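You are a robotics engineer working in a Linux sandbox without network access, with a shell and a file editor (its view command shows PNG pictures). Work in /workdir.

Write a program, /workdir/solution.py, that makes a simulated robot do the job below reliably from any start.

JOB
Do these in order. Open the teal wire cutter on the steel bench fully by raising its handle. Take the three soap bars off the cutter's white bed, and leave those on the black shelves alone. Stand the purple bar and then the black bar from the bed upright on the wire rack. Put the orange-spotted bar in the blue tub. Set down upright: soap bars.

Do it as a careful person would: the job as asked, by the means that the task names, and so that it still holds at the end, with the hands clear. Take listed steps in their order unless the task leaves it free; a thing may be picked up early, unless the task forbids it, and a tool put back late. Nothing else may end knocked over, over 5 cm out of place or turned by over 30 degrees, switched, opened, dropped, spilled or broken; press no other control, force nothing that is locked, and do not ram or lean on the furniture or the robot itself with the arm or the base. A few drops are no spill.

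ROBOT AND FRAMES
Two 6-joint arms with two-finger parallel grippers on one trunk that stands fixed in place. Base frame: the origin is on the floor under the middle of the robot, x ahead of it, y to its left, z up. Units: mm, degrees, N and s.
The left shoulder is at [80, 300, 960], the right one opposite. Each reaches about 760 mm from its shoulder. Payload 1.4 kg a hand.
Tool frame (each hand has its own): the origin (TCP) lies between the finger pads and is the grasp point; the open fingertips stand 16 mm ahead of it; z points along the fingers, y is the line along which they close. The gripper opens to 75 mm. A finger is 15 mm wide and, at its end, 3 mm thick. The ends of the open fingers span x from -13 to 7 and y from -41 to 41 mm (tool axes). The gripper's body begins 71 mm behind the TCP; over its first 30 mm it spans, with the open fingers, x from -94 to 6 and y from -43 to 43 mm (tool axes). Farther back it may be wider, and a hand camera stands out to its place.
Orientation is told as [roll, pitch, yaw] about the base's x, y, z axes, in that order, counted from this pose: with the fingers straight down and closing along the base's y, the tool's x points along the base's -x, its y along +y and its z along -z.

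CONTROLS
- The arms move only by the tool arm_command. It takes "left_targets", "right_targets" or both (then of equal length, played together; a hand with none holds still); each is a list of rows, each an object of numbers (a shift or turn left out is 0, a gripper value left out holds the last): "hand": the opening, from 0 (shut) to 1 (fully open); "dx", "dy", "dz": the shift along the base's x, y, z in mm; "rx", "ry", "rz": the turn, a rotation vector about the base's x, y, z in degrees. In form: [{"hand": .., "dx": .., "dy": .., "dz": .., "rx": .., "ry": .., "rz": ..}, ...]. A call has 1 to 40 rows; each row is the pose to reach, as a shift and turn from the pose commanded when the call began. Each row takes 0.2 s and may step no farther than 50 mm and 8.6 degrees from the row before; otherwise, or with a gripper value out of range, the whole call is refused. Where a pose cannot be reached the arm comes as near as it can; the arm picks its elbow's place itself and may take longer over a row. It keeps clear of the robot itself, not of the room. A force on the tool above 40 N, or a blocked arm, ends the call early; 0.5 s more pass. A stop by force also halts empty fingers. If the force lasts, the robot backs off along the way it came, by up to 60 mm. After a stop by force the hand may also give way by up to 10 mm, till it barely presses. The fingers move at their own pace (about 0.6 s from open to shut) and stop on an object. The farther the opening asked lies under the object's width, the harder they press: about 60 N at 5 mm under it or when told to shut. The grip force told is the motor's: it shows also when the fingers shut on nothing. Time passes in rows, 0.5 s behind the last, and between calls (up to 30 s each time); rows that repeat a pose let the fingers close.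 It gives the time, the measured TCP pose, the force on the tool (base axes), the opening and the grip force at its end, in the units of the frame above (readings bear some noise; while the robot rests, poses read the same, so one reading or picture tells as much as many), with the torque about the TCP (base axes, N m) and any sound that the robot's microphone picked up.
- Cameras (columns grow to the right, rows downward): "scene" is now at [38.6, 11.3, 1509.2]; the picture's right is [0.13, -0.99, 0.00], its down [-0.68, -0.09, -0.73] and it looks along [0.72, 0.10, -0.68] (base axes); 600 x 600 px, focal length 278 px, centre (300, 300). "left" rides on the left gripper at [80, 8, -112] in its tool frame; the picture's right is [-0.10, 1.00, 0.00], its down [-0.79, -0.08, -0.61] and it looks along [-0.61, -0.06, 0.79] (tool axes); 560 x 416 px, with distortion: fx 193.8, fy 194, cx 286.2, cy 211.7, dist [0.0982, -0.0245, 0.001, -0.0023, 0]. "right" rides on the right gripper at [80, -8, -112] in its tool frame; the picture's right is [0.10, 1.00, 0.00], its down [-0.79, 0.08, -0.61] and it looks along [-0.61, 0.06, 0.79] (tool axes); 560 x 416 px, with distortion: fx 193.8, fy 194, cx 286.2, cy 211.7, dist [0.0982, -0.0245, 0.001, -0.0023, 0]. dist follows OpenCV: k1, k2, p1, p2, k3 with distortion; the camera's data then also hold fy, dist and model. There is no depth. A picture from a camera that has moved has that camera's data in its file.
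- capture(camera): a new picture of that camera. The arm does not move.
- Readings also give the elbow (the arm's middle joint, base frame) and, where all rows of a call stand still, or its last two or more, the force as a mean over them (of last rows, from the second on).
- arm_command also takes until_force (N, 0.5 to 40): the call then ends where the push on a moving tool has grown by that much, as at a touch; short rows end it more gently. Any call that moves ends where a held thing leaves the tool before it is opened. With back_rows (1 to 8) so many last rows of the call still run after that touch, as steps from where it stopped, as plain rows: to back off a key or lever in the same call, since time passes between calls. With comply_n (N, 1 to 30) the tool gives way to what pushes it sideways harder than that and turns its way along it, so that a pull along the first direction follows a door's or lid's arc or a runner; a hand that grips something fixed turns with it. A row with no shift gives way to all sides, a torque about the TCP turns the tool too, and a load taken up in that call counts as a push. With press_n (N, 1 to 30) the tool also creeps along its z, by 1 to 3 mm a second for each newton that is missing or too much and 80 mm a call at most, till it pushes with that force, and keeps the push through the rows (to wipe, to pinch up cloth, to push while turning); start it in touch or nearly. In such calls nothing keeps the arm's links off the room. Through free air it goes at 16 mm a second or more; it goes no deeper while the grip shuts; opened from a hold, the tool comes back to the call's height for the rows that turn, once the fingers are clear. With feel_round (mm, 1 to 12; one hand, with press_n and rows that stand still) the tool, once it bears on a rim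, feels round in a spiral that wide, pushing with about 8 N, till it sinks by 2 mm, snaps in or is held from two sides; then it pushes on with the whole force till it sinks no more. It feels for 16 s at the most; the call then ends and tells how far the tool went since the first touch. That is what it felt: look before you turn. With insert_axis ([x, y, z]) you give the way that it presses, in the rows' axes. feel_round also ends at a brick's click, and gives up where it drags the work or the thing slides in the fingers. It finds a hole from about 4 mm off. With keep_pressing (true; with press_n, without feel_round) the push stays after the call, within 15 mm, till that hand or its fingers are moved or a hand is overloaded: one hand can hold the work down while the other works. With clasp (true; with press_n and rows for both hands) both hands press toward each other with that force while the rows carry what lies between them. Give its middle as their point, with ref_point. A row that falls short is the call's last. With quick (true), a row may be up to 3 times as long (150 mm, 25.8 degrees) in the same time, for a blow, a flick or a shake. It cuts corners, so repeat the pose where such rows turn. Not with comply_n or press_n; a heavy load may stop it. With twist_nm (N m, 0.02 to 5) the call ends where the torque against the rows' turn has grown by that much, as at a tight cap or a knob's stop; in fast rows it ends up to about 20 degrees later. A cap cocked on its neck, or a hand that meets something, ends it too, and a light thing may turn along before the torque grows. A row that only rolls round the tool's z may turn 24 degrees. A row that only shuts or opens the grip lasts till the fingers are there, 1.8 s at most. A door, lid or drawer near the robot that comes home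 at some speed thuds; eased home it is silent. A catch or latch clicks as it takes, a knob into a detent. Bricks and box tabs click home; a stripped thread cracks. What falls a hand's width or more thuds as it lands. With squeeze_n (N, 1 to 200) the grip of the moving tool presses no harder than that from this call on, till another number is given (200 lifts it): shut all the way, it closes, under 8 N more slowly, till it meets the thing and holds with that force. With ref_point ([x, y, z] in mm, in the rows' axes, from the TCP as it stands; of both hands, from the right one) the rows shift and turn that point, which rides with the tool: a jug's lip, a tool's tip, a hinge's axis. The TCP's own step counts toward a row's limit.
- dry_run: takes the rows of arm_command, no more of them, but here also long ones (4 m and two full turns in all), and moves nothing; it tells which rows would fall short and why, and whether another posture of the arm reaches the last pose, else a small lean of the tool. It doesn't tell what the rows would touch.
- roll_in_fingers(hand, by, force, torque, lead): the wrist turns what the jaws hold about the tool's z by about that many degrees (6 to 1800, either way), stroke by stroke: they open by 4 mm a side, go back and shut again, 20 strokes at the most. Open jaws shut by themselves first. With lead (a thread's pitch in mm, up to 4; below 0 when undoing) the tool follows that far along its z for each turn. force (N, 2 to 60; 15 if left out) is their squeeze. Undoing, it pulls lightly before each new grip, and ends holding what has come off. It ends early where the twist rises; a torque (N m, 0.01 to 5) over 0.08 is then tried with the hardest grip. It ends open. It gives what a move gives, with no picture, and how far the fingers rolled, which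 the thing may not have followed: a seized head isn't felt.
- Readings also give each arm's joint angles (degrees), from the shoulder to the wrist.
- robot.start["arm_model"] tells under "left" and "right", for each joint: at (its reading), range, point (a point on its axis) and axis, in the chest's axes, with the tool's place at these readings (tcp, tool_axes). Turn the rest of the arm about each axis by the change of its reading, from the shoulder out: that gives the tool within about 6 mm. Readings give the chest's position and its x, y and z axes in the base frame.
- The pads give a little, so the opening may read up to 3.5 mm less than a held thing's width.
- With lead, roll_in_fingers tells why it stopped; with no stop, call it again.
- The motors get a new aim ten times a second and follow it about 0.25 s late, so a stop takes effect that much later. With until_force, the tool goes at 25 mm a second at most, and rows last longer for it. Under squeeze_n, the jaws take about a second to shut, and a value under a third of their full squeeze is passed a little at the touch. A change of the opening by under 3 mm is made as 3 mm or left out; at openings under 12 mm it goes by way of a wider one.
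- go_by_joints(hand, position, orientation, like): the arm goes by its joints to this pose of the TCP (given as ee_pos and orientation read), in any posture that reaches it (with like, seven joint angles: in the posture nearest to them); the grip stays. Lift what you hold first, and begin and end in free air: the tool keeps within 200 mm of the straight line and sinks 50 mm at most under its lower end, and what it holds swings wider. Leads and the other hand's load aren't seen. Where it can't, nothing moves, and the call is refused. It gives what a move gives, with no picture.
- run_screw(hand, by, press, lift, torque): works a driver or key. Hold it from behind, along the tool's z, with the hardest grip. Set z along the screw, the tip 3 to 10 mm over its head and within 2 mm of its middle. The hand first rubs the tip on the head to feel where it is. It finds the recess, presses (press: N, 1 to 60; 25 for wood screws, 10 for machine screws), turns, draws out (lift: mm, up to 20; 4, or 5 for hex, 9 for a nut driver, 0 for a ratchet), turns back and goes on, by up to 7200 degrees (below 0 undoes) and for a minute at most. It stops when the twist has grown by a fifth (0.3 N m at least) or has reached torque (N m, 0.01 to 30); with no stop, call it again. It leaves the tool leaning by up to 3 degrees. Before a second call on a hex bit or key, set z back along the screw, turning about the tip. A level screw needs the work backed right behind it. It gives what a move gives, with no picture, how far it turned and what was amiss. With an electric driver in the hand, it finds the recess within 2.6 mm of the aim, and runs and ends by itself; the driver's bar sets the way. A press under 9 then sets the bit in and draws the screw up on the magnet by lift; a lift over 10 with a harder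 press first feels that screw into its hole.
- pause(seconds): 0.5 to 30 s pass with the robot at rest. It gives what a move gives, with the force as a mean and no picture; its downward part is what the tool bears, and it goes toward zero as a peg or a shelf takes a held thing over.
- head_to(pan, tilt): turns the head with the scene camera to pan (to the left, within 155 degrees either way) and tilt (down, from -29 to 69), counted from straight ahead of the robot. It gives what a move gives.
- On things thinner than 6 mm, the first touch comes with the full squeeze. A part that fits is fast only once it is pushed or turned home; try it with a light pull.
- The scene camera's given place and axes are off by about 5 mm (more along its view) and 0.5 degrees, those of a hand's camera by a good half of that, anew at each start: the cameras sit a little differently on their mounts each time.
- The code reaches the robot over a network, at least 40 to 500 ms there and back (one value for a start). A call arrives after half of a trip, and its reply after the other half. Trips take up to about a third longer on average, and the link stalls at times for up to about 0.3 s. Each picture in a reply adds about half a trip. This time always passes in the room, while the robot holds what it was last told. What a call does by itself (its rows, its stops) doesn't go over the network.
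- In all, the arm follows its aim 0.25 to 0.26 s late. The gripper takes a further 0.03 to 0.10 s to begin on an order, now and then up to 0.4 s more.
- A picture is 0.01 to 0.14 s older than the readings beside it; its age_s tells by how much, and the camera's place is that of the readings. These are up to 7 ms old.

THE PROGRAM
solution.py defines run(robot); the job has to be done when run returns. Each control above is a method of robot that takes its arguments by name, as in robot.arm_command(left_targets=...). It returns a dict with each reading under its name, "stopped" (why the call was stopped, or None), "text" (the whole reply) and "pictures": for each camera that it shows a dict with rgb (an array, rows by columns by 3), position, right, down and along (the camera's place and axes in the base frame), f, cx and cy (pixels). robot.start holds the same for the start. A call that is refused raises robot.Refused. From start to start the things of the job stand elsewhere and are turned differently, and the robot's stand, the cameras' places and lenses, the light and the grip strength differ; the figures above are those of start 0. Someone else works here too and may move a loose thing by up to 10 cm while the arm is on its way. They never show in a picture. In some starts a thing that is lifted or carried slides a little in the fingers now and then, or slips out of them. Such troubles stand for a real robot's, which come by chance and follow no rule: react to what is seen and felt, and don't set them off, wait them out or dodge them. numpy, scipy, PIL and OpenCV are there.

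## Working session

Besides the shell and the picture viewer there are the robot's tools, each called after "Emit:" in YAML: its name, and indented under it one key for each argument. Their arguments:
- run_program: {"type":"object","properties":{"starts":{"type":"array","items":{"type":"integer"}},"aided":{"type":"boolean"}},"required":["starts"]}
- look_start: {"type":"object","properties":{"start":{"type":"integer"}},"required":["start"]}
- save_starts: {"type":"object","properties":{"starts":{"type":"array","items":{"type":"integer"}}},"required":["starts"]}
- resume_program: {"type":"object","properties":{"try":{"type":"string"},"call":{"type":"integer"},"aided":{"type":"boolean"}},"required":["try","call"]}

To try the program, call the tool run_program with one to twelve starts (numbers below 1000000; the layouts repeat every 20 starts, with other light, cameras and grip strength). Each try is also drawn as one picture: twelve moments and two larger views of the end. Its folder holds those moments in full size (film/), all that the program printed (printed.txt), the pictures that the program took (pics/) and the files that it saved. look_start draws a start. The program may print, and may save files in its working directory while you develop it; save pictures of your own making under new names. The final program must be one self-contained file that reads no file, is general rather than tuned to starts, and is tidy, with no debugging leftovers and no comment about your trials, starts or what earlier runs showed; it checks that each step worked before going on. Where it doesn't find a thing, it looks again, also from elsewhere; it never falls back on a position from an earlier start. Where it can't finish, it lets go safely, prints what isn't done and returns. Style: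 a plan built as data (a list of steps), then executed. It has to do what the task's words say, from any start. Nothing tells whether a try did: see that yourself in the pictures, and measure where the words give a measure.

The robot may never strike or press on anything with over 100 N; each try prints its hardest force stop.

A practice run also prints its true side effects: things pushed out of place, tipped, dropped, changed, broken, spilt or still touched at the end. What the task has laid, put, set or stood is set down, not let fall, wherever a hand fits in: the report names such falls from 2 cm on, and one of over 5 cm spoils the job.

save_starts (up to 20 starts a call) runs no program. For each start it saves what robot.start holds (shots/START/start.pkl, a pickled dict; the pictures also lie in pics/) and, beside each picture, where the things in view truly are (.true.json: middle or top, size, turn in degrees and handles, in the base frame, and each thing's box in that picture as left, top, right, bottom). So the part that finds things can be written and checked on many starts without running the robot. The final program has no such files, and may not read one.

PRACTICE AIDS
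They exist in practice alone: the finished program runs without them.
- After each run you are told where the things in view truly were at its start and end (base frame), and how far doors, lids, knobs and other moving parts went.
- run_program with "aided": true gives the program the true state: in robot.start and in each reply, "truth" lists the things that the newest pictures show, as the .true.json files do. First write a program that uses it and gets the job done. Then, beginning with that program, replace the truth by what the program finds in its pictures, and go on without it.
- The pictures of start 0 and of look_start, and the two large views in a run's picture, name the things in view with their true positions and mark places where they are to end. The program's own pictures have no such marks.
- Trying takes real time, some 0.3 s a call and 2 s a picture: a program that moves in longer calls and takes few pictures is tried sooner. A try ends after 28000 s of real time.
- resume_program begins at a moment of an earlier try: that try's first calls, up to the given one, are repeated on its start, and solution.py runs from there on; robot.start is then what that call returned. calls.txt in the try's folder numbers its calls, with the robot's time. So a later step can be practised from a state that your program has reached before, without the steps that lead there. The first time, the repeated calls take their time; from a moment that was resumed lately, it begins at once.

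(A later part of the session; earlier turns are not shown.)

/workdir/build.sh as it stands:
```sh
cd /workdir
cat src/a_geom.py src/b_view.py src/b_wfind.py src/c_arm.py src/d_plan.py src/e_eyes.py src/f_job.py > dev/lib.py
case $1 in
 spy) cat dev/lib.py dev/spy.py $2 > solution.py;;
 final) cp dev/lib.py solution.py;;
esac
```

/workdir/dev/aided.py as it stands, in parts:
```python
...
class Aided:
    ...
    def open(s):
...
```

```bash
cd /workdir && cat src/d_plan.py src/e_eyes.py
```

```text
# ---------------------------------------------------------------- what is known of the bench

class Site:
    """Where a bar rests: how high it is lifted from there and how it is then drawn clear."""

    def __init__(self, name, lift, shun=(0, 0, 0), draw=(0, 0, 0), stand_off=80):
        self.name, self.stand_off = name, stand_off
        self.lift = UP * lift + shun
        self.clear = UP * lift + draw

    def exit(self, tool):
        return [tool, shifted(tool, self.lift), shifted(tool, self.clear)]

    def entry(self, tool, share=1.0):
        return tool @ frame((0, 0, -share * self.stand_off))


SITES = {"rack": Site("rack", 62), "bench": Site("bench", 55), "tub": Site("tub", 120, stand_off=100)}


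class Bench:
    """The poses of the things, as last seen."""

    def __init__(self):
        self.cutter = self.angle = None
        self.places, self.bars = {}, {}
        self.crumbs = None   # in the tub's frame

    def things(self, without=None):
        boxes = cutter_boxes(self.cutter, self.angle)
        for name, pose in self.places.items():
            boxes += tub_boxes(pose) if name == "tub" else [rack_box(pose)]
        return boxes + [Box(bar, BAR_HALF, colour) for colour, bar in self.bars.items() if colour != without]

    def extent(self):
        """The lowest and highest corner of the work area, in the cutter's frame."""
        poses, halves = stack([b for b in self.things() if b.kind != "arch"])
        corners = apply(np.linalg.inv(self.cutter) @ poses, CORNERS * halves[:, None]).reshape(-1, 3)
        return corners.min(0), corners.max(0)

    def obstacles(self, without=None):
        """The things, the bench, and the space beside and behind the work area, where other things stand."""
        low, high = self.extent()
        return self.things(without) + [
            box(self.cutter, (BENCH_FRONT, -1500, -40), (900, 1500, 0), "bench"),
            box(self.cutter, (BENCH_FRONT - 400, -1500, -40), (BENCH_FRONT - 35, 1500, 600), "brink"),
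            box(self.cutter, (BENCH_FRONT + 40, low[1] - 130, 0), (900, -1500, 250), "clutter"),
            box(self.cutter, (BENCH_FRONT + 40, high[1] + 130, 0), (900, 1500, 250), "clutter"),
            box(self.cutter, (high[0] + 40, -1500, 0), (900, 1500, 140), "clutter")]

    def support(self, points):
        """The name and the height of what lies under each point."""
        names = np.full(points.shape[:-1], "bench")
        heights = np.zeros(points.shape[:-1])
        tops = [("bed", self.cutter @ frame(BED_MIDDLE), BED_HALF, BED_TOP),
                ("rack", self.places.get("rack"), RACK_HALF, RACK_TOP), ("tub", self.places.get("tub"), TUB_HALF, TUB_FLOOR)]
        for name, pose, half, height in tops:
            if pose is not None:
                over = (np.abs(apply(np.linalg.inv(pose), points)[..., :2]) < half).all(-1)
                names, heights = np.where(over, name, names), np.where(over, height, heights)
        return names, heights + BENCH_TOP

    def site(self, bar):
        name = str(self.support(origin(bar))[0])
        if name != "bed":
            return SITES[name]
        ahead = self.cutter[:3, 0]
        front, back = np.percentile(apply(np.linalg.inv(self.cutter) @ bar, CORNERS * BAR_HALF)[:, 0], (0, 100))
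        return Site("bed", 58, ahead * np.clip(-124 - front, -22, 3), ahead * (-153 - back))

    def with_bar(self, colour, bar):
        other = copy.copy(self)
        other.bars = dict(self.bars, **{colour: bar})
        return other

    def spots(self, place, colour):
        """Upright poses for a bar on the rack or in the tub, and a price for each."""
        others = [b for b in self.things(colour) if b.kind not in ("rack", "floor")]
        if place == "rack":
            along, skew, yaw = grid(span(80, 20), (-55, -45, -30, -15, 0, 15, 30, 45, 55), (90, 270)).T
            spots = self.places[place] @ bar_pose(along, 0, RACK_TOP, yaw + skew)
            room = gap(others, apply(spots, BAR_BALLS)).min(1)
            prices = (np.abs(skew) / 32) ** 3 + np.maximum(np.abs(along) - 60, 0) / 10 + np.maximum(60 - room, 0) ** 2 / 150
            return spots[room > 16], prices[room > 16]
        x, y, yaw = grid(span(30, 10), span(30, 10), np.arange(0, 360, 15)).T
        spots = self.places[place] @ bar_pose(x, y, TUB_FLOOR, yaw)
        room = gap(others, apply(spots, BAR_BALLS)).min(1)
        prices = np.maximum(28 - room, 0) / 4
        for crumb in self.crumbs:
            beyond = np.abs(apply(np.linalg.inv(spots), apply(self.places[place], crumb))[:, :2]) - BAR_HALF[:2]
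            prices += np.clip(1 - norm(np.maximum(beyond, 0)) / 22, 0, 1) ** 2 * 25
        best = np.argsort(np.where(room > 16, prices, np.inf))[:min(160, np.sum(room > 16))]
        return spots[best], prices[best]

    def rests(self, colour):
        """Poses on the open bench where a bar can be put down to take it anew, and a price for each."""
        low, high = self.extent()
        x, y, yaw = grid(np.arange(BENCH_FRONT + 55, -60, 45), np.arange(low[1], high[1], 60), np.arange(0, 360, 30)).T
        rests = self.cutter @ bar_pose(x, y, 0, yaw)
        room = gap(self.things(colour), apply(rests, BAR_BALLS)).min(1)
        return rests[room > 25], (np.maximum(BENCH_FRONT + 110 - x, 0) / 25)[room > 25]


# ---------------------------------------------------------------- planning grasps and set-downs

def grasp_set():
    """Tool poses in a bar's frame, the bar's size between the fingers, and a price for each."""
    grasps = []
    for yaw, tilt in itertools.product((0, 90, 180, 270), range(-175, 181, 5)):
        tool = tool_pose((0, 0, 0), yaw, tilt)
        from_top = np.sign(round(-tool[2, 2], 3))
        if yaw % 180 == 0:
            for height in (0, 10, 20) if tilt > 55 else (0, 10):
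                at = UP * height * from_top - 3 * tool[:3, 2]
                grasps.append((shifted(tool, at), 2 * BAR_HALF[1], abs(tilt - 55) / 25 + height / 5))
        elif tilt % 10 == 0:
            at = UP * 8 * from_top - np.array([0, 9 * np.sign(round(tool[1, 2], 3)), 0])
            grasps.append((shifted(tool, at), 2 * BAR_HALF[0], 8.0))
    return [np.array(column) for column in zip(*grasps)]


GRASPS, GRASP_WIDTHS, GRASP_PRICES = grasp_set()
RELEASE_GAP = 24.0
REGRASP_PRICE = 14
Move = namedtuple("Move", "price hand grasp site spot")


def visit_prices(arm, site, bars, boxes, picking, chosen=True):
    """What it costs to pick or to place each bar pose with each grasp; inf where it cannot be done."""
    tools = bars[:, None] @ GRASPS[None]
    price = np.full(tools.shape[:2], np.inf)
    spots, grasps = np.nonzero((tools[..., 2, 2] < -0.25) & chosen)
    tools = tools[spots, grasps]
    stations = site.exit(tools) + ([site.entry(tools), site.entry(tools, 0.5)] if picking else [shifted(tools, site.lift / 3)])
    margin = np.min([arm.margin(station) for station in stations], 0)
    openings = np.minimum(GRASP_WIDTHS[grasps] + (FULL_OPENING if picking else RELEASE_GAP), FULL_OPENING)
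    room = np.where(margin > 3, 99.0, 0)
    for station, opening in itertools.product(stations, np.unique(openings)):
        keep = (room > 0.5) & (openings == opening)
        room[keep] = np.minimum(room[keep], arm.clearance(station[keep], boxes, opening))
    keep = room > 0.5
    price[spots[keep], grasps[keep]] = (np.maximum(0, 1 - margin[keep] / 20) ** 2 * 6
                                        + np.maximum(0, 1 - room[keep] / 25) ** 2 * 10)
    return price


def cheapest(hand, site, spots, total, count=6):
    order = np.argsort(total, axis=None)[:count]
    return [Move(total[s, g], hand, g, site, spots[s])
            for s, g in zip(*np.unravel_index(order, total.shape)) if np.isfinite(total[s, g])]


def picking_prices(arms, bench, colour, hold=None):
    """For each hand, what each grasp of a bar costs. Of a bar that is held already, only that grasp is to be had."""
    if hold:
        tool = np.linalg.inv(hold.pose)
        nearest = np.argmin(norm(turn_between(tool, GRASPS)) + distance(tool, GRASPS))
        return {hand: np.where((np.arange(len(GRASPS)) == nearest) & (hand == hold.hand), 0, np.inf) for hand in arms}
    bar, boxes = bench.bars[colour], bench.obstacles(colour)
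    return {hand: visit_prices(arm, bench.site(bar), bar[None], boxes, True)[0] + GRASP_PRICES for hand, arm in arms.items()}


def placing_prices(arms, bench, colour, place):
    spots, prices = bench.spots(place, colour)
    boxes = bench.obstacles(colour)
    return spots, {hand: visit_prices(arm, SITES[place], spots, boxes, False) + prices[:, None] for hand, arm in arms.items()}


def leave_room(arms, bench, colour, place, follower, spots, there):
    """Keep a few spots that lie apart, each dearer by what the following bar would then cost."""
    extra, tried = np.full(len(spots), np.inf), []
    for hand in arms:
        least = (there[hand] + GRASP_PRICES).min(1)
        for n in np.argsort(least)[:np.isfinite(least).sum()]:
            if all(hand != other or norm(origin(spots[n]) - origin(spots[k])) > 10 for other, k in tried):
                tried.append((hand, n))
    for n in {n for _, n in tried}:
        later = bench.with_bar(colour, spots[n])
        here, after = picking_prices(arms, later, follower), placing_prices(arms, later, follower, place)[1]
        extra[n] = min((after[hand] + np.minimum(here[hand], GRASP_PRICES + REGRASP_PRICE)).min(initial=60) for hand in arms)
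    return {hand: there[hand] + (extra - extra.min(initial=60))[:, None] for hand in arms}


def plan_moves(arms, bench, colour, place, follower=None, hold=None):
    """Ways to move a bar next, the best first: to its place, or to a rest from where another grasp gets it on."""
    boxes, goal = bench.obstacles(colour), SITES[place]
    here = picking_prices(arms, bench, colour, hold)
    spots, there = placing_prices(arms, bench, colour, place)
    if follower in bench.bars:
        there = leave_room(arms, bench, colour, place, follower, spots, there)
    moves = [move for hand in arms for move in cheapest(hand, goal, spots, there[hand] + here[hand])]
    if len(spots) and min((move.price for move in moves), default=np.inf) > REGRASP_PRICE:
        rests, rest_prices = bench.rests(colour)
        at_rest = {hand: visit_prices(arm, SITES["bench"], rests, boxes, True) for hand, arm in arms.items()}
        onward = {hand: there[hand].min(0) for hand in arms}
        for _ in range(2):
            from_rest = np.min([(at_rest[hand] + GRASP_PRICES + onward[hand]).min(1) for hand in arms], 0)
            via = {hand: at_rest[hand] + (from_rest + rest_prices + REGRASP_PRICE)[:, None] for hand in arms}
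            onward = {hand: np.minimum(onward[hand], via[hand].min(0)) for hand in arms}
        moves += [move for hand in arms for move in cheapest(hand, SITES["bench"], rests, via[hand] + here[hand])]
    return sorted(moves, key=lambda move: move.price)


HANDLE_OPENING, HANDLE_RELEASE, PUSHING_OPENING = 50.0, 30.0, 11.0
HandleGrip = namedtuple("HandleGrip", "hand side yaw tilt spin depth end")


def handle_pose(cutter, grip, angle, back=0):
    """The tool pose that holds the handle with the cutter open by this angle, or stands back from there."""
    at = apply(hinge(cutter, angle), HANDLE + np.multiply.outer(grip.side, (0, 1, 0))[..., None, :])[..., 0, :]
    return tool_pose(at, heading(cutter) + grip.yaw, grip.tilt, grip.spin) @ frame(np.multiply.outer(grip.depth - back, UP))


def plan_handle(arms, bench, depths, opening, spare):
    """The grip on the handle that lets a hand take it farthest, with its lower finger clear of the pegs, or None."""
    def around(angle):
        return [b for b in cutter_boxes(bench.cutter, angle) if b.kind != "handle"]

    options = grid(span(120, 20), span(30, 10), range(65, 101, 5), (90, -90), depths)
    ends = np.arange(min(round(bench.angle) + 3, 84), 84.5)
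    best = []
    for hand, arm in arms.items():
        grips = HandleGrip(hand, *options.T, None)
        start, stand_off = (handle_pose(bench.cutter, grips, bench.angle, back) for back in (0, 70))
        margin = np.minimum(arm.margin(start), arm.margin(stand_off))
        within = [np.minimum(*(arm.margin(handle_pose(bench.cutter, grips, end, back)) for back in (0, 60))) for end in ends]
        reach = np.cumprod(np.array(within) > spare, 0).sum(0)
        room = arm.clearance(start, around(bench.angle), opening)
        over_pegs = np.zeros(len(options))
        for n in np.unique(reach[reach > 0]):
            last = handle_pose(bench.cutter, grips, ends[n - 1])[reach == n]
            over_pegs[reach == n] = arm.clearance(last, around(ends[n - 1]), min(opening, HANDLE_RELEASE))
        score = (2 * reach + np.minimum(margin, 20) / 4 + np.minimum(room, 15) / 2 + np.minimum(over_pegs, 6)
                 - np.abs(grips.yaw) / 8 - np.abs(grips.side) / 80 + grips.depth / 3)
        score[(margin < 3) | (room < 4) | (reach == 0)] = -np.inf
        n = score.argmax()
        best.append((score[n], HandleGrip(hand, *options[n], ends[reach[n] - 1])))
    score, grip = max(best, key=lambda option: option[0])
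    return grip if np.isfinite(score) else None


def hand_camera(hand):
    """The pose of a hand's camera in its tool frame; its x is the picture's right and its z the line of sight."""
    side = 1 if hand == "left" else -1
    right, down = np.array([-0.098 * side, 0.9952, 0]), np.array([-0.7864, -0.0775 * side, -0.6124])
    return frame((80, 8 * side, -112), np.array([right, down, np.cross(right, down)]).T)


def vantage(arms, bench, points, away, facing=UP):
    """Hands and tool poses from which a hand's camera has the points in plain view, along an axis; the best first."""
    random = np.random.default_rng(1)
    boxes, found = bench.obstacles(), []
    screens = [b for b in bench.things() if not (b.kind in COLOURS and gap([b], points.mean(0)) < 20)]
    for hand, arm in arms.items():
        count = 20000
        around = points.mean(0) + random.uniform((-200, -150, 70), (120, 150, 320), (count, 3))
        tools = tool_pose(around, *random.uniform((-70, -10, -100), (70, 80, 100), (count, 3)).T)
        seen = apply(np.linalg.inv(tools @ hand_camera(hand)), points)
        slopes = seen[..., :2] / np.maximum(seen[..., 2:], 1)
        framed = ((np.abs(slopes[..., 0]) < 1.1) & (slopes[..., 1] > -0.9) & (slopes[..., 1] < -0.12)).all(1)
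        tools = tools[framed & (arm.margin(tools) > 10)]
        tools = tools[arm.clearance(tools, boxes) > 35][:250]
        for tool in tools:
            eye = origin(tool @ hand_camera(hand))
            lengths = norm(points - eye)
            hidden = cast(screens, eye, (points - eye) / lengths[:, None])[1] < lengths - 5
            squareness = abs((eye - points.mean(0)) @ facing) / lengths.mean()
            found.append((3 * hidden.mean() + abs(lengths.mean() / away - 1) - squareness, hand, tool))
    return [(hand, tool) for _, hand, tool in sorted(found, key=lambda option: option[0])]


# ---------------------------------------------------------------- looking

SEARCH_RANGE = 280.0   # from how far a hand's camera looks for things
LEAST_WORTH = {"purple": 0.26, "black": 0.32, "orange": 0.37}


def alike(a, b, apart, turned):
    """Whether two poses of a box-like thing, either of which may be None, are much the same."""
    if a is None or b is None:
        return a is b
    return distance(a, b) < apart and np.abs(np.diag(a[:3, :3].T @ b[:3, :3])).min() > math.cos(math.radians(turned))


def facing_as(pose, before, step):
    """Among the poses that look the same, being turned about their z by steps, the closest to an earlier one."""
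    if before is None:
        return pose
    poses = pose @ about("z", np.arange(0, 360, step))
    return poses[norm(turn_between(before, poses)).argmin()]


class Eyes:
    """Keeps what is known of the bench up to date, and corrects the hands' poses by their own cameras."""

    def __init__(self, robot, body, bench):
        self.robot, self.body, self.bench = robot, body, bench
        self.head = robot.start["head pan, tilt"]
        self.mounting = np.eye(4)   # how the scene camera sits, against what is told of it
        self.last_seen = {}         # the point at which each bar was last seen or felt
        self.from_afar = {}         # the scene camera's matcher for each, and its sightings
        self.verdicts = {colour: [] for colour in COLOURS}   # the unexpected poses that it gave; each counts once
        self.doubted = set()
        self.first_view = self.marbling = None

    def picture(self, camera):
        return View(self.robot.capture(camera=camera)["pictures"][camera])

    def turn_head(self, by):
        self.robot.head_to(pan=self.head[0] + by, tilt=self.head[1])

    def scene_view(self):
        body, view = self.body, self.picture("scene")
        view.pose = view.told @ self.mounting
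        for hand, arm in body.arms.items():
            view.hide_balls(*arm.balls(body.pose(hand), body.opening(hand)))
        if body.hold:
            view.hide_box(body.pose(body.hold.hand) @ body.hold.pose, BAR_HALF + 5)
        return view

    def hand_view(self, hand, landmarks=COLOURS, ignoring=None):
        """A hand's picture. Corrects the hand's pose by the cutter and the other landmarks in it."""
        body, view, tool = self.body, self.picture(hand), self.body.read_pose(hand)
        view.hide_gripper(tool, body.opening(hand))
        if body.holds(hand):
            body.hold = self.checked_hold(view, tool)
            view.hide_box(tool @ body.hold.pose, BAR_HALF + 3)
        fit = find_hand(view, body.arms[hand], tool, self.bench.things(ignoring), CUTTER_KINDS + landmarks)
        if fit and fit.length > 500 and fit.quality > 0.33:
            body.calibrate(hand, fit.values)
        view.pose = body.pose(hand) @ np.linalg.inv(tool) @ view.told
        return view

    def checked_hold(self, view, tool):
        """The hold, with the bar's new pose in it if the bar has slid."""
        hold = self.body.hold
        seen = self.marbling.find(view, tool, hold.colour, hold.pose)
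        return hold._replace(pose=seen.pose) if seen.worth > 0.4 and not alike(seen.pose, hold.pose, 7, 7) else hold

    # ---- from afar

    def survey(self, names=PLACES + COLOURS):
        view, hold = self.scene_view(), self.body.hold
        if not self.sight_cutter(view):
            return
        self.first_view = self.first_view or view
        if alike(view.told, self.first_view.told, 1, 0.15):
            over_bed = apply(self.bench.cutter, BED_MIDDLE + (CORNERS + UP) * (*BED_HALF + 10, BAR_HALF[2] + 3))
            view.news = np.maximum(view.change_from(self.first_view), view.mask([over_bed]))
        for name in names:
            if name in PLACES:
                self.sight_place(name, view)
            elif name in COLOURS and not (hold and hold.colour == name):
                self.sight_bar(name, view)

    def sight_cutter(self, view):
        """Find the cutter and how far it is open. While it stands still, it fixes the scene camera's pose."""
        bench = self.bench
        seen, angle = find_cutter(view, bench.cutter)
        if seen.worth > 0.42:
            if not alike(seen.pose, bench.cutter, 25, 4):
                bench.cutter = seen.pose
            bench.angle = angle
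            self.mounting = np.linalg.inv(view.told) @ bench.cutter @ np.linalg.inv(seen.pose) @ view.pose
        view.pose = view.told @ self.mounting
        return bench.cutter is not None

    def sight_place(self, name, view):
        seen = self.place_in(name, view)
        if seen is not None:
            self.bench.places[name] = seen

    def place_in(self, name, view):
        """The pose at which a view shows the rack or the tub, or None."""
        find, least, symmetry = {"rack": (find_rack, 0.2, 180), "tub": (find_tub, 0.3, 90)}[name]
        seen = find(view, self.bench, view.f / SEARCH_RANGE if view.close else scale_at(view, origin(self.bench.cutter)))
        return facing_as(seen.pose, self.bench.places.get(name), symmetry) if seen.worth > least else None

    def has_moved(self, name):
        """Whether the rack or the tub is no longer where it was seen."""
        seen = self.place_in(name, self.scene_view())
        return seen is not None and not alike(seen, self.bench.places[name], 22, 12)

    def sight_bar(self, colour, view):
        """Look for a bar. If it is not where it should be, it is doubted until a hand's camera has looked too."""
        bench, new, bar = self.bench, colour not in self.last_seen, self.bench.bars.get(colour)
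        centre = self.last_seen.setdefault(colour, apply(bench.cutter, BED_MIDDLE))
        matcher = BarMatcher(view, colour, bench.things(colour), centre)
        if bar is not None and matcher.faces(bar[None])[0] < 0.4:
            return
        sightings = matcher.search(bench, centre, 220 if new else 400, as_cut=new)
        self.from_afar[colour] = matcher, sightings
        kept = UNSEEN if bar is None else matcher.trace(bar, (5, 5, 0.5, 4))
        verdict = sightings[0].pose if sightings[0].worth > LEAST_WORTH[colour] else None
        if kept.worth > max(0.88 * sightings[0].worth, LEAST_WORTH[colour]):
            self.note(colour, kept.pose)
        elif new:
            self.note(colour, verdict)
        elif not any(alike(verdict, earlier, 10, 20) for earlier in self.verdicts[colour]):
            self.verdicts[colour].append(verdict)
            self.doubted.add(colour)
            self.note(colour, verdict)

    def note(self, colour, bar):
        if bar is None:
            self.bench.bars.pop(colour, None)
        else:
            self.bench.bars[colour], self.last_seen[colour] = bar, origin(bar)

    # ---- from close by

    def close_matcher(self, hand, colour, point):
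        return BarMatcher(self.hand_view(hand, ignoring=colour), colour, self.bench.things(colour), point)

    def bar_ahead(self, hand, colour):
        """The exact pose of a bar that should be in front of a hand, or None."""
        bar = self.bench.bars[colour]
        matcher = self.close_matcher(hand, colour, origin(bar))
        seen = matcher.trace(bar, (11, 10, 2.5, 3 if is_upright(bar) else 6))
        self.marbling = Marbling(matcher, seen.pose)
        sure = seen.worth > LEAST_WORTH[colour] + (0.07 if is_upright(bar) else 0)
        return shifted(seen.pose, UP * (bar_foot(bar) - bar_foot(seen.pose)) / 2) if sure else None

    def look_at(self, hand, name, point):
        """Look for a thing round a point that a hand's camera is aimed at. A bar's pose should suit both cameras."""
        if name in PLACES:
            return self.sight_place(name, self.hand_view(hand))
        close = self.close_matcher(hand, name, point)
        far, guesses = self.from_afar[name]
        options = close.search(self.bench, point, 140) + [close.trace(guess.pose, (9, 9, 2, 8)) for guess in guesses]
        best = max(options, key=lambda option: option.worth + 0.8 * far.trace(option.pose, (7, 7, 1, 4)).worth)
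        if best.worth > LEAST_WORTH[name] - 0.04:
            self.note(name, best.pose)

    def tell_ends(self, hand, colour):
        """Find out which end of a lying bar is its top."""
        bar = self.bench.bars[colour]
        matcher = self.close_matcher(hand, colour, origin(bar))
        self.note(colour, matcher.wavy_end_up(matcher.trace(bar, (7, 7, 2, 6)).pose))

    def tub_ahead(self, hand):
        """Correct a hand's and the tub's pose by the hand's camera. Returns the view, or None if no tub is there."""
        view, tub = self.hand_view(hand, ("tub",)), self.bench.places["tub"]
        seen = trace_tub(view, self.bench, tub, scale_at(view, origin(tub)))
        if seen.worth < 0.35:
            return None
        self.bench.places["tub"] = seen.pose
        return view
```

```bash
cd /workdir && cat src/f_job.py dev/spy.py
```

```text
# ---------------------------------------------------------------- the job

ATTEMPTS = 12


class Job:
    """The moves that the steps of the plan are made of."""

    def __init__(self, robot):
        self.body, self.bench = Body(robot), Bench()
        self.eyes = Eyes(robot, self.body, self.bench)
        self.missed = {}
        self.taken_from, self.stopped_short = None, False
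        self.pushes = 0

    # ---- getting about

    def begin(self):
        for hand, arm in self.body.arms.items():
            self.body.line(hand, shifted(self.body.aim[hand], (-25, 0, 130)), pace=30)
            self.body.follow(hand, arm.fold(self.body.aim[hand]), 38)
        self.eyes.survey()

    def route(self, hand, goal):
        body = self.body
        held = body.hold.pose if body.holds(hand) else None
        return body.arms[hand].route(body.aim[hand], goal, self.bench.obstacles(), max(body.opening(hand), 30), held)

    def travel(self, hand, goal):
        way = self.route(hand, goal)
        if way is None:
            raise Trouble(f"no free way for the {hand} hand")
        self.check(hand, self.body.follow(hand, way, 28 if self.body.holds(hand) else 38))
        self.body.trim(hand)

    def reach(self, hand, *poses, pace=14):
        self.check(hand, self.body.line(hand, *poses, pace=pace))

    def check(self, hand, cut):
        """Make sure that a move ran its course, and that the hand still has what it held."""
        body, hold = self.body, self.body.hold
        if body.holds(hand) and (body.opening(hand) < hold.width - 8 or "left the tool" in (cut or "")):
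            body.hold = None
            self.eyes.note(hold.colour, self.taken_from)
            self.eyes.last_seen[hold.colour] = origin(body.pose(hand))
            raise Trouble(f"the {hold.colour} bar slipped from the fingers")
        if cut and cut != OUT_OF_REACH:
            raise Trouble(f"the {hand} hand was stopped: {cut}")

    def park(self, hand):
        """Back an empty hand away from whatever it is near, and fold the arm."""
        body, arm = self.body, self.body.arms[hand]
        for _ in range(4):
            here = body.aim[hand]
            if distance(here, arm.rest()) < 60:
                break
            exits = [shifted(here, up * UP) @ frame((0, 0, -back)) for up, back in ((0, 0), (0, 60), (50, 0), (30, 50))]
            room = [arm.clearance(straight(here, pose)[3:] if n else here, self.bench.obstacles(), body.opening(hand)).mean()
                    - 100 * (arm.margin(pose) < -3) for n, pose in enumerate(exits)]
            way = self.route(hand, arm.rest()) if room[0] > 30 else None
            if way is None:
                body.line(hand, exits[1 + np.argmax(room[1:])], pace=16)
                way = self.route(hand, arm.rest())
            if way is not None and not body.follow(hand, way, 38):
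                body.trim(hand)
        if body.opening(hand) < FULL_OPENING - 2:
            body.grip(hand, FULL_OPENING)

    def stand_back_and_look(self):
        for hand in HANDS:
            if not self.body.holds(hand):
                self.park(hand)
        self.eyes.survey()

    def knows(self, name):
        if self.body.hold and self.body.hold.colour == name:
            return True
        return self.bench.cutter is not None and name in {"cutter", *self.bench.places, *self.bench.bars} - self.eyes.doubted

    def search(self, name):
        """Look at a doubted bar from close by, or for a missing thing from elsewhere."""
        bars = self.bench.bars
        if name in bars:
            self.look_from_above(name, origin(bars[name]))
        else:
            self.look_around(name)
        if name in bars and not is_upright(bars[name]):
            face = apply(bars[name], grid((-35, 35), (0,), (-50, 50)))
            with self.at_vantage(face, 210, bars[name][:3, 1]) as hand:
                self.eyes.tell_ends(hand, name)

    def look_around(self, name):
        """Look with the head turned to either side, then from over one part of the bench after the other."""
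        bench, eyes = self.bench, self.eyes
        for pan in (25, -25, 0):
            eyes.turn_head(pan)
            if name not in bench.bars and not self.knows(name):
                eyes.survey([name])
        if bench.cutter is None:
            raise Trouble("the cutter is not in sight")
        points = apply(bench.cutter, grid((-180,), (0, -220, 220, -440, 440), (30,)))
        first = np.r_[eyes.last_seen.get(name, points[0])[:2], points[0, 2]]
        for point in [first, *sorted(points, key=lambda point: norm(point - first))]:
            if name not in {"cutter", *bench.places, *bench.bars}:
                with contextlib.suppress(Trouble):
                    self.look_from_above(name, point)

    def look_from_above(self, name, point):
        self.eyes.doubted.discard(name)
        with self.at_vantage(point + grid((-50, 50), (-50, 50), (0,)), SEARCH_RANGE) as hand:
            self.eyes.look_at(hand, name, point)

    @contextlib.contextmanager
    def at_vantage(self, points, away, facing=UP):
        """Bring an empty hand to where its camera shows the points, and park it afterwards."""
        options = [option for option in vantage(self.body.arms, self.bench, points, away, facing) if not self.body.holds(option[0])]
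        hand, pose = next((option for option in options[:8] if self.route(*option) is not None), (None, None))
        if hand is None:
            raise Trouble("no hand gets a view of the place")
        self.travel(hand, pose)
        yield hand
        self.park(hand)

    # ---- the cutter

    def cutter_is_open(self):
        return self.bench.cutter is not None and self.bench.angle > (81 if self.pushes < 3 else 73)

    def open_cutter(self):
        """Swing the handle up in a pinch; where the arm is too short for all of that, push it on with the fingertips."""
        pinch = plan_handle(self.body.arms, self.bench, (3, -4), HANDLE_OPENING, 6) if self.bench.angle < 65 else None
        if pinch:
            return self.swing_handle(pinch)
        self.pushes += 1
        push = plan_handle(self.body.arms, self.bench, (-24,), PUSHING_OPENING, 1.5)
        if push is None:
            raise Trouble("the handle is out of reach")
        self.approach_handle(push, PUSHING_OPENING, (50, 20))
        self.raise_handle(push)
        self.leave_handle(push)

    def swing_handle(self, grip):
        body, hand = self.body, grip.hand
        self.approach_handle(grip, HANDLE_OPENING, (70, 35))
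        self.reach(hand, handle_pose(self.bench.cutter, grip, self.bench.angle), pace=12)
        body.grip(hand, 0)
        pinched = 12 < body.opening(hand) < 26
        if pinched:
            self.raise_handle(grip)
        body.grip(hand, HANDLE_RELEASE if pinched else HANDLE_OPENING)
        self.leave_handle(grip)
        if not pinched:
            raise Trouble("the fingers did not close on the handle")

    def approach_handle(self, grip, opening, stand_offs):
        self.body.grip(grip.hand, opening)
        for back in stand_offs:
            self.travel(grip.hand, handle_pose(self.bench.cutter, grip, self.bench.angle, back))
            self.eyes.hand_view(grip.hand)

    def raise_handle(self, grip):
        bench = self.bench
        arc = [handle_pose(bench.cutter, grip, angle) for angle in np.linspace(bench.angle, grip.end, 8)]
        self.body.line(grip.hand, *arc, pace=10)
        bench.angle = np.interp(np.argmin([distance(pose, self.body.aim[grip.hand]) for pose in arc]), (0, 7), (bench.angle, grip.end))

    def leave_handle(self, grip):
        self.body.line(grip.hand, shifted(handle_pose(self.bench.cutter, grip, self.bench.angle, 60), 6 * UP), pace=16)

    # ---- the bars

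    def bar_is_placed(self, colour, place):
        bar = self.bench.bars.get(colour)
        return bar is not None and self.knows(colour) and is_upright(bar) and self.bench.site(bar).name == place

    def move_bar(self, colour, place, follower=None):
        """One pick and set-down: to the bar's place if an arm can, else to a rest on the bench."""
        if place == "tub" and self.bench.crumbs is None:
            return self.look_into_tub()
        move = self.choose_move(colour, place, follower)
        if self.body.hold is None:
            self.pick(colour, move)
        print(f"the {move.hand} hand takes the {colour} bar to the {move.site.name}")
        self.set_down(colour, move)

    def choose_move(self, colour, place, follower):
        """The best move for which there are free ways to the bar and on to its spot."""
        body, bench = self.body, self.bench
        for move in plan_moves(body.arms, bench, colour, place, follower, body.hold):
            grasp = GRASPS[move.grasp]
            over_spot = move.site.exit(move.spot @ grasp)[-1]
            if body.hold:
                free = self.route(move.hand, over_spot) is not None
            else:
                site, tool = bench.site(bench.bars[colour]), bench.bars[colour] @ grasp
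                carry = partial(body.arms[move.hand].route, site.exit(tool)[-1], over_spot, bench.obstacles(colour), 30, np.linalg.inv(grasp))
                free = self.route(move.hand, site.entry(tool)) is not None and carry() is not None
            if free:
                return move
        raise Trouble(f"no way to move the {colour} bar")

    def pick(self, colour, move):
        body, bench, hand, grasp = self.body, self.bench, move.hand, GRASPS[move.grasp]
        site = bench.site(bench.bars[colour])
        self.travel(hand, site.entry(bench.bars[colour] @ grasp))
        self.home_in(hand, colour)
        if distance(body.aim[hand], site.entry(bench.bars[colour] @ grasp)) > 15:
            self.reach(hand, site.entry(bench.bars[colour] @ grasp))
            self.home_in(hand, colour)
        self.reach(hand, site.entry(bench.bars[colour] @ grasp, 0.45))
        self.home_in(hand, colour)
        self.reach(hand, bench.bars[colour] @ grasp)
        bar = bench.bars[colour]
        tool, site = bar @ grasp, bench.site(bar)
        if distance(body.pose(hand), tool) < 15:
            body.grip(hand, 0)
        self.eyes.note(colour, None)
        if abs(body.opening(hand) - GRASP_WIDTHS[move.grasp]) > 5:
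            body.grip(hand, FULL_OPENING)
            body.line(hand, site.entry(tool))
            raise Trouble(f"the fingers did not close on the {colour} bar")
        self.eyes.verdicts[colour].clear()
        self.taken_from, self.stopped_short = bar, False
        body.hold = Hold(hand, colour, np.linalg.inv(grasp), GRASP_WIDTHS[move.grasp], False)
        self.lift_out(hand, bar, site)

    def lift_out(self, hand, bar, site):
        """Lift a bar, see how it hangs in the fingers, and draw it clear."""
        body = self.body
        self.reach(hand, site.exit(bar @ np.linalg.inv(body.hold.pose))[1])
        body.trim(hand)
        self.eyes.hand_view(hand)
        self.reach(hand, *site.exit(bar @ np.linalg.inv(body.hold.pose))[1:])
        body.trim(hand)

    def home_in(self, hand, colour):
        """Correct the hand's and the bar's pose by the hand's camera. A bar that it misses is looked for once more."""
        bar, seen = self.bench.bars[colour], self.eyes.bar_ahead(hand, colour)
        if seen is not None:
            self.eyes.note(colour, seen)
            if not alike(seen, bar, 30, 15):
                raise Trouble(f"the {colour} bar is not where it was seen")
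        elif not alike(self.missed.get(colour), bar, 15, 20):
            self.missed[colour] = bar
            self.eyes.doubted.add(colour)
            raise Trouble(f"the hand's camera does not show the {colour} bar")

    def set_down(self, colour, move):
        body, hand, site = self.body, move.hand, move.site
        self.travel(hand, site.exit(move.spot @ np.linalg.inv(body.hold.pose))[-1])
        spot = self.confirm_spot(move)
        tool = spot @ np.linalg.inv(body.hold.pose)
        if min(body.arms[hand].margin(pose) for pose in site.exit(tool)) < -2:
            raise Trouble(f"the spot for the {colour} bar is out of reach")
        self.reach(hand, site.exit(tool)[-1], shifted(tool, 26 * UP))
        self.touch_down(hand, 72)
        if body.pose(hand)[2, 3] - tool[2, 3] > (50 if self.stopped_short else 18):
            self.stopped_short = True
            self.reach(hand, site.exit(tool)[-1])
            raise Trouble(f"the {colour} bar came to rest too high")
        self.release(hand)
        self.eyes.note(colour, spot)
        body.line(hand, site.exit(tool)[1], pace=14)
        seen = self.eyes.bar_ahead(hand, colour)
        if seen is None:
            self.eyes.doubted.add(colour)
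        else:
            self.eyes.note(colour, seen)

    def confirm_spot(self, move):
        """Look once more from over the spot, which goes along with the rack or the tub. Returns its pose."""
        name, places = move.site.name, self.bench.places
        if name in places and self.eyes.has_moved(name):
            raise Trouble(f"the {name} is not where it was seen")
        if name != "tub":
            self.eyes.hand_view(move.hand)
            return move.spot
        within = np.linalg.inv(places[name]) @ move.spot
        self.eyes.tub_ahead(move.hand)
        return places[name] @ within

    def touch_down(self, hand, depth):
        """Lower the held bar until the hand stays behind its aim, since something bears the bar."""
        body = self.body
        start, free = body.aim[hand], body.lag(hand)[2]
        for drop in range(6, depth + 1, 6):
            self.reach(hand, shifted(start, -drop * UP), pace=6)
            if body.lag(hand)[2] > free + 5:
                return
            free = min(free + 0.5, body.lag(hand)[2])

    def release(self, hand):
        """Ease off, so that the hand does not sink once it is open, and let go."""
        body, hold = self.body, self.body.hold
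        body.hold = hold._replace(borne=True)
        self.reach(hand, shifted(body.aim[hand], max(body.lag(hand)[2], 0) * UP))
        body.grip(hand, min(hold.width + RELEASE_GAP, FULL_OPENING))
        body.hold = None

    def look_into_tub(self):
        """Note what lies on the tub's floor, for the bar to stand clear of it."""
        self.bench.crumbs = []
        with self.at_vantage(apply(self.bench.places["tub"], grid((-50, 50), (-50, 50), (TUB_FLOOR,))), 230) as hand:
            view = self.eyes.tub_ahead(hand)
            self.bench.crumbs = find_crumbs(view, self.bench.places["tub"]) if view else []

    def finish(self):
        """Put down a bar that is still in a hand, and leave both hands clear."""
        hold = self.body.hold
        if hold:
            with contextlib.suppress(Trouble):
                self.touch_down(hold.hand, round(bar_foot(self.body.pose(hold.hand) @ hold.pose) - BENCH_TOP) + 25)
                self.release(hold.hand)
        for hand in HANDS if self.bench.cutter is not None else ():
            self.park(hand)


def bar_step(words, colour, place, follower=None):
    return Step(words, (place, colour), partial(Job.bar_is_placed, colour=colour, place=place),
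                partial(Job.move_bar, colour=colour, place=place, follower=follower))


Step = namedtuple("Step", "words needs is_done attempt")
PLAN = [
    Step("open the cutter", ("cutter",), Job.cutter_is_open, Job.open_cutter),
    bar_step("stand the purple bar on the rack", "purple", "rack", follower="black"),
    bar_step("stand the black bar on the rack", "black", "rack"),
    bar_step("stand the orange-spotted bar in the tub", "orange", "tub"),
]


def execute(job, plan):
    """Attempt the first step that does not hold, look again, and so on. Returns the steps left undone."""
    attempts = Counter()
    while True:
        undone = [step for step in plan if not step.is_done(job)]
        if not undone:
            return []
        step = undone[0]
        attempts[step.words] += 1
        if attempts[step.words] > ATTEMPTS:
            return undone
        missing = [name for name in step.needs if not job.knows(name)]
        try:
            job.search(missing[0]) if missing else step.attempt(job)
        except (Trouble, job.body.robot.Refused) as trouble:
            print(f"{step.words}: {trouble}")
        job.stand_back_and_look()


def run(robot):
    job = Job(robot)
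    try:
        job.begin()
        for step in execute(job, PLAN):
            print("not done:", step.words)
    finally:
        job.finish()


# ======== development only
import pickle, time
NAMES = {"purple": "lavender soap bar", "black": "charcoal soap bar", "orange": "orange-spotted soap bar", "rack": "wire drying rack", "tub": "scrap tub"}
class Spy:
    T = {}; log = []; out = []
def _note(r):
    for t in r.get('truth', ()):
        if 'centre' not in t and 'top' in t: t = dict(t, centre=[*t['top'][:2], 901.0])
        if 'centre' in t and 'crumb' not in t['name'] and 'peg' not in t['name']: Spy.T[t['name']] = t
QUIET = False
def _picture(s, cam):
    import sys
    old = dict(Spy.T); r = s.robot.capture(camera=cam); _note(r); f = sys._getframe(2); tag = f.f_code.co_name
    while tag in ('bar_ahead', 'tub_ahead', '_spy_ahead', 'close_matcher'): f = f.f_back; tag = f.f_code.co_name
    hold = s.body.hold
    for k, v in Spy.T.items():
        if k in old and 'handle' not in k and 'loaf' not in k and 'trigger' not in k and not (hold and k == NAMES[hold.colour]) and norm(np.array(v['centre']) - old[k]['centre']) > 9 and not (tag == 'set_down' and 'bar' in k):
            print('  MOVED', k, old[k]['centre'], v['centre'], v.get('yaw'), v.get('tilt'), tag, len(Spy.log))
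    Spy.log.append(dict(cam=cam, tag=tag, pic=r['pictures'][cam], T=dict(Spy.T), seen=[t['name'] for t in r.get('truth', ())],
        reading={k: v for k, v in s.body.reading.items() if k not in ('pictures', 'truth', 'text')}, carry=hold and hold.colour, hold=hold and tuple(hold),
        offsets={h: s.body.arms[h].offsets for h in HANDS}, aim=dict(s.body.aim), bars=dict(s.bench.bars), places=dict(s.bench.places), cutter=s.bench.cutter, angle=s.bench.angle,
        mounting=s.mounting, last_seen=dict(s.last_seen)))
    return View(r['pictures'][cam])
Eyes.picture = _picture
def _err(bench, name, pose):
    t = Spy.T.get(NAMES[name]); h = Spy.T.get('soap cutter handle')
    if t is None or h is None: return None
    if pose is None: return f'{name} NONE'
    p = frame((*h['pivot'][:2], BENCH_TOP)) @ np.linalg.inv(bench.cutter) @ pose; d = origin(p) - t['centre']
    per = {'tub': 90}.get(name, 180); a = (heading(p) - t['yaw'] - 90 * (name in COLOURS) + per / 2) % per - per / 2
    if name in COLOURS and (t['tilt'] > 12 or not is_upright(p)): return f"{name} {d.round()} tilt {t['tilt']} believed z {p[:3, 2].round(1)}"
    if norm(d[:2]) > 7 or abs(a) > 10: return f'{name} {d[:2].round()} {a:.0f}'
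_survey = Eyes.survey
def _spy_survey(s, *a):
    _survey(s, *a); b = s.bench; h = Spy.T.get('soap cutter handle')
    if h is None or b.cutter is None: return
    E = [_err(b, n, {**b.places, **b.bars}.get(n)) for n in NAMES if not (s.body.hold and s.body.hold.colour == n)]
    if abs(b.angle - h['now']) > 2.5 or 51 < h['now'] < 85: E.append(f"angle {b.angle:.1f} true {h['now']}")
    if any(E): print('  survey', len(Spy.log) - 1, '|'.join(e for e in E if e))
Eyes.survey = _spy_survey
_ahead = Eyes.bar_ahead
def _spy_ahead(s, hand, colour):
    p = _ahead(s, hand, colour); e = _err(s.bench, colour, p)
    if e: print('  ahead', len(Spy.log) - 1, e)
    return p
Eyes.bar_ahead = _spy_ahead
_look = Eyes.look_at
def _spy_look(s, hand, name, point):
    _look(s, hand, name, point); print('  look', len(Spy.log) - 1, name, _err(s.bench, name, {**s.bench.places, **s.bench.bars}.get(name)))
Eyes.look_at = _spy_look
_hold = Eyes.checked_hold
def _spy_hold(s, view, tool):
    h = _hold(s, view, tool)
    if h is not s.body.hold: print('  slid', (origin(h.pose) - origin(s.body.hold.pose)).round(), turn_between(s.body.hold.pose, h.pose).round(), 'true tilt', Spy.T.get(NAMES[h.colour], {}).get('tilt'))
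    return h
Eyes.checked_hold = _spy_hold
_touch = Job.touch_down
def _spy_touch(s, hand, depth):
    z = s.body.aim[hand][2, 3]; L = [s.body.lag(hand)[2]]; r = s.reach; s.reach = lambda *a, **k: (r(*a, **k), L.append(s.body.lag(hand)[2]))
    try: _touch(s, hand, depth)
    finally: del s.reach
    s.eyes.picture(hand); t = Spy.T.get(NAMES[s.body.hold.colour])
    if t: Spy.out = f"  down {z - s.body.aim[hand][2, 3]:.0f} lag {','.join('%.0f' % l for l in L)} foot {t['foot_top_z'][0] - 890:.0f} tilt {t['tilt']}"
Job.touch_down = _spy_touch
_set = Job.set_down
def _spy_set(s, colour, move):
    _set(s, colour, move); t = Spy.T.get(NAMES[colour]); h = Spy.T.get('soap cutter handle')
    if t: print(Spy.out, 'off', (np.array(t['centre'][:2]) - h['pivot'][:2] - apply(np.linalg.inv(s.bench.cutter), origin(move.spot))[:2]).round(), 'price %.0f' % move.price, 'tilt', t['tilt'])
Job.set_down = _spy_set
_run = run
def run(robot):
    try: _run(robot)
    finally: pickle.dump(Spy.log, open('log.pkl', 'wb'))
```

```bash
cd /workdir && sh build.sh spy && python -c "import ast;ast.parse(open('solution.py').read())"
```

```text
(no output)
```

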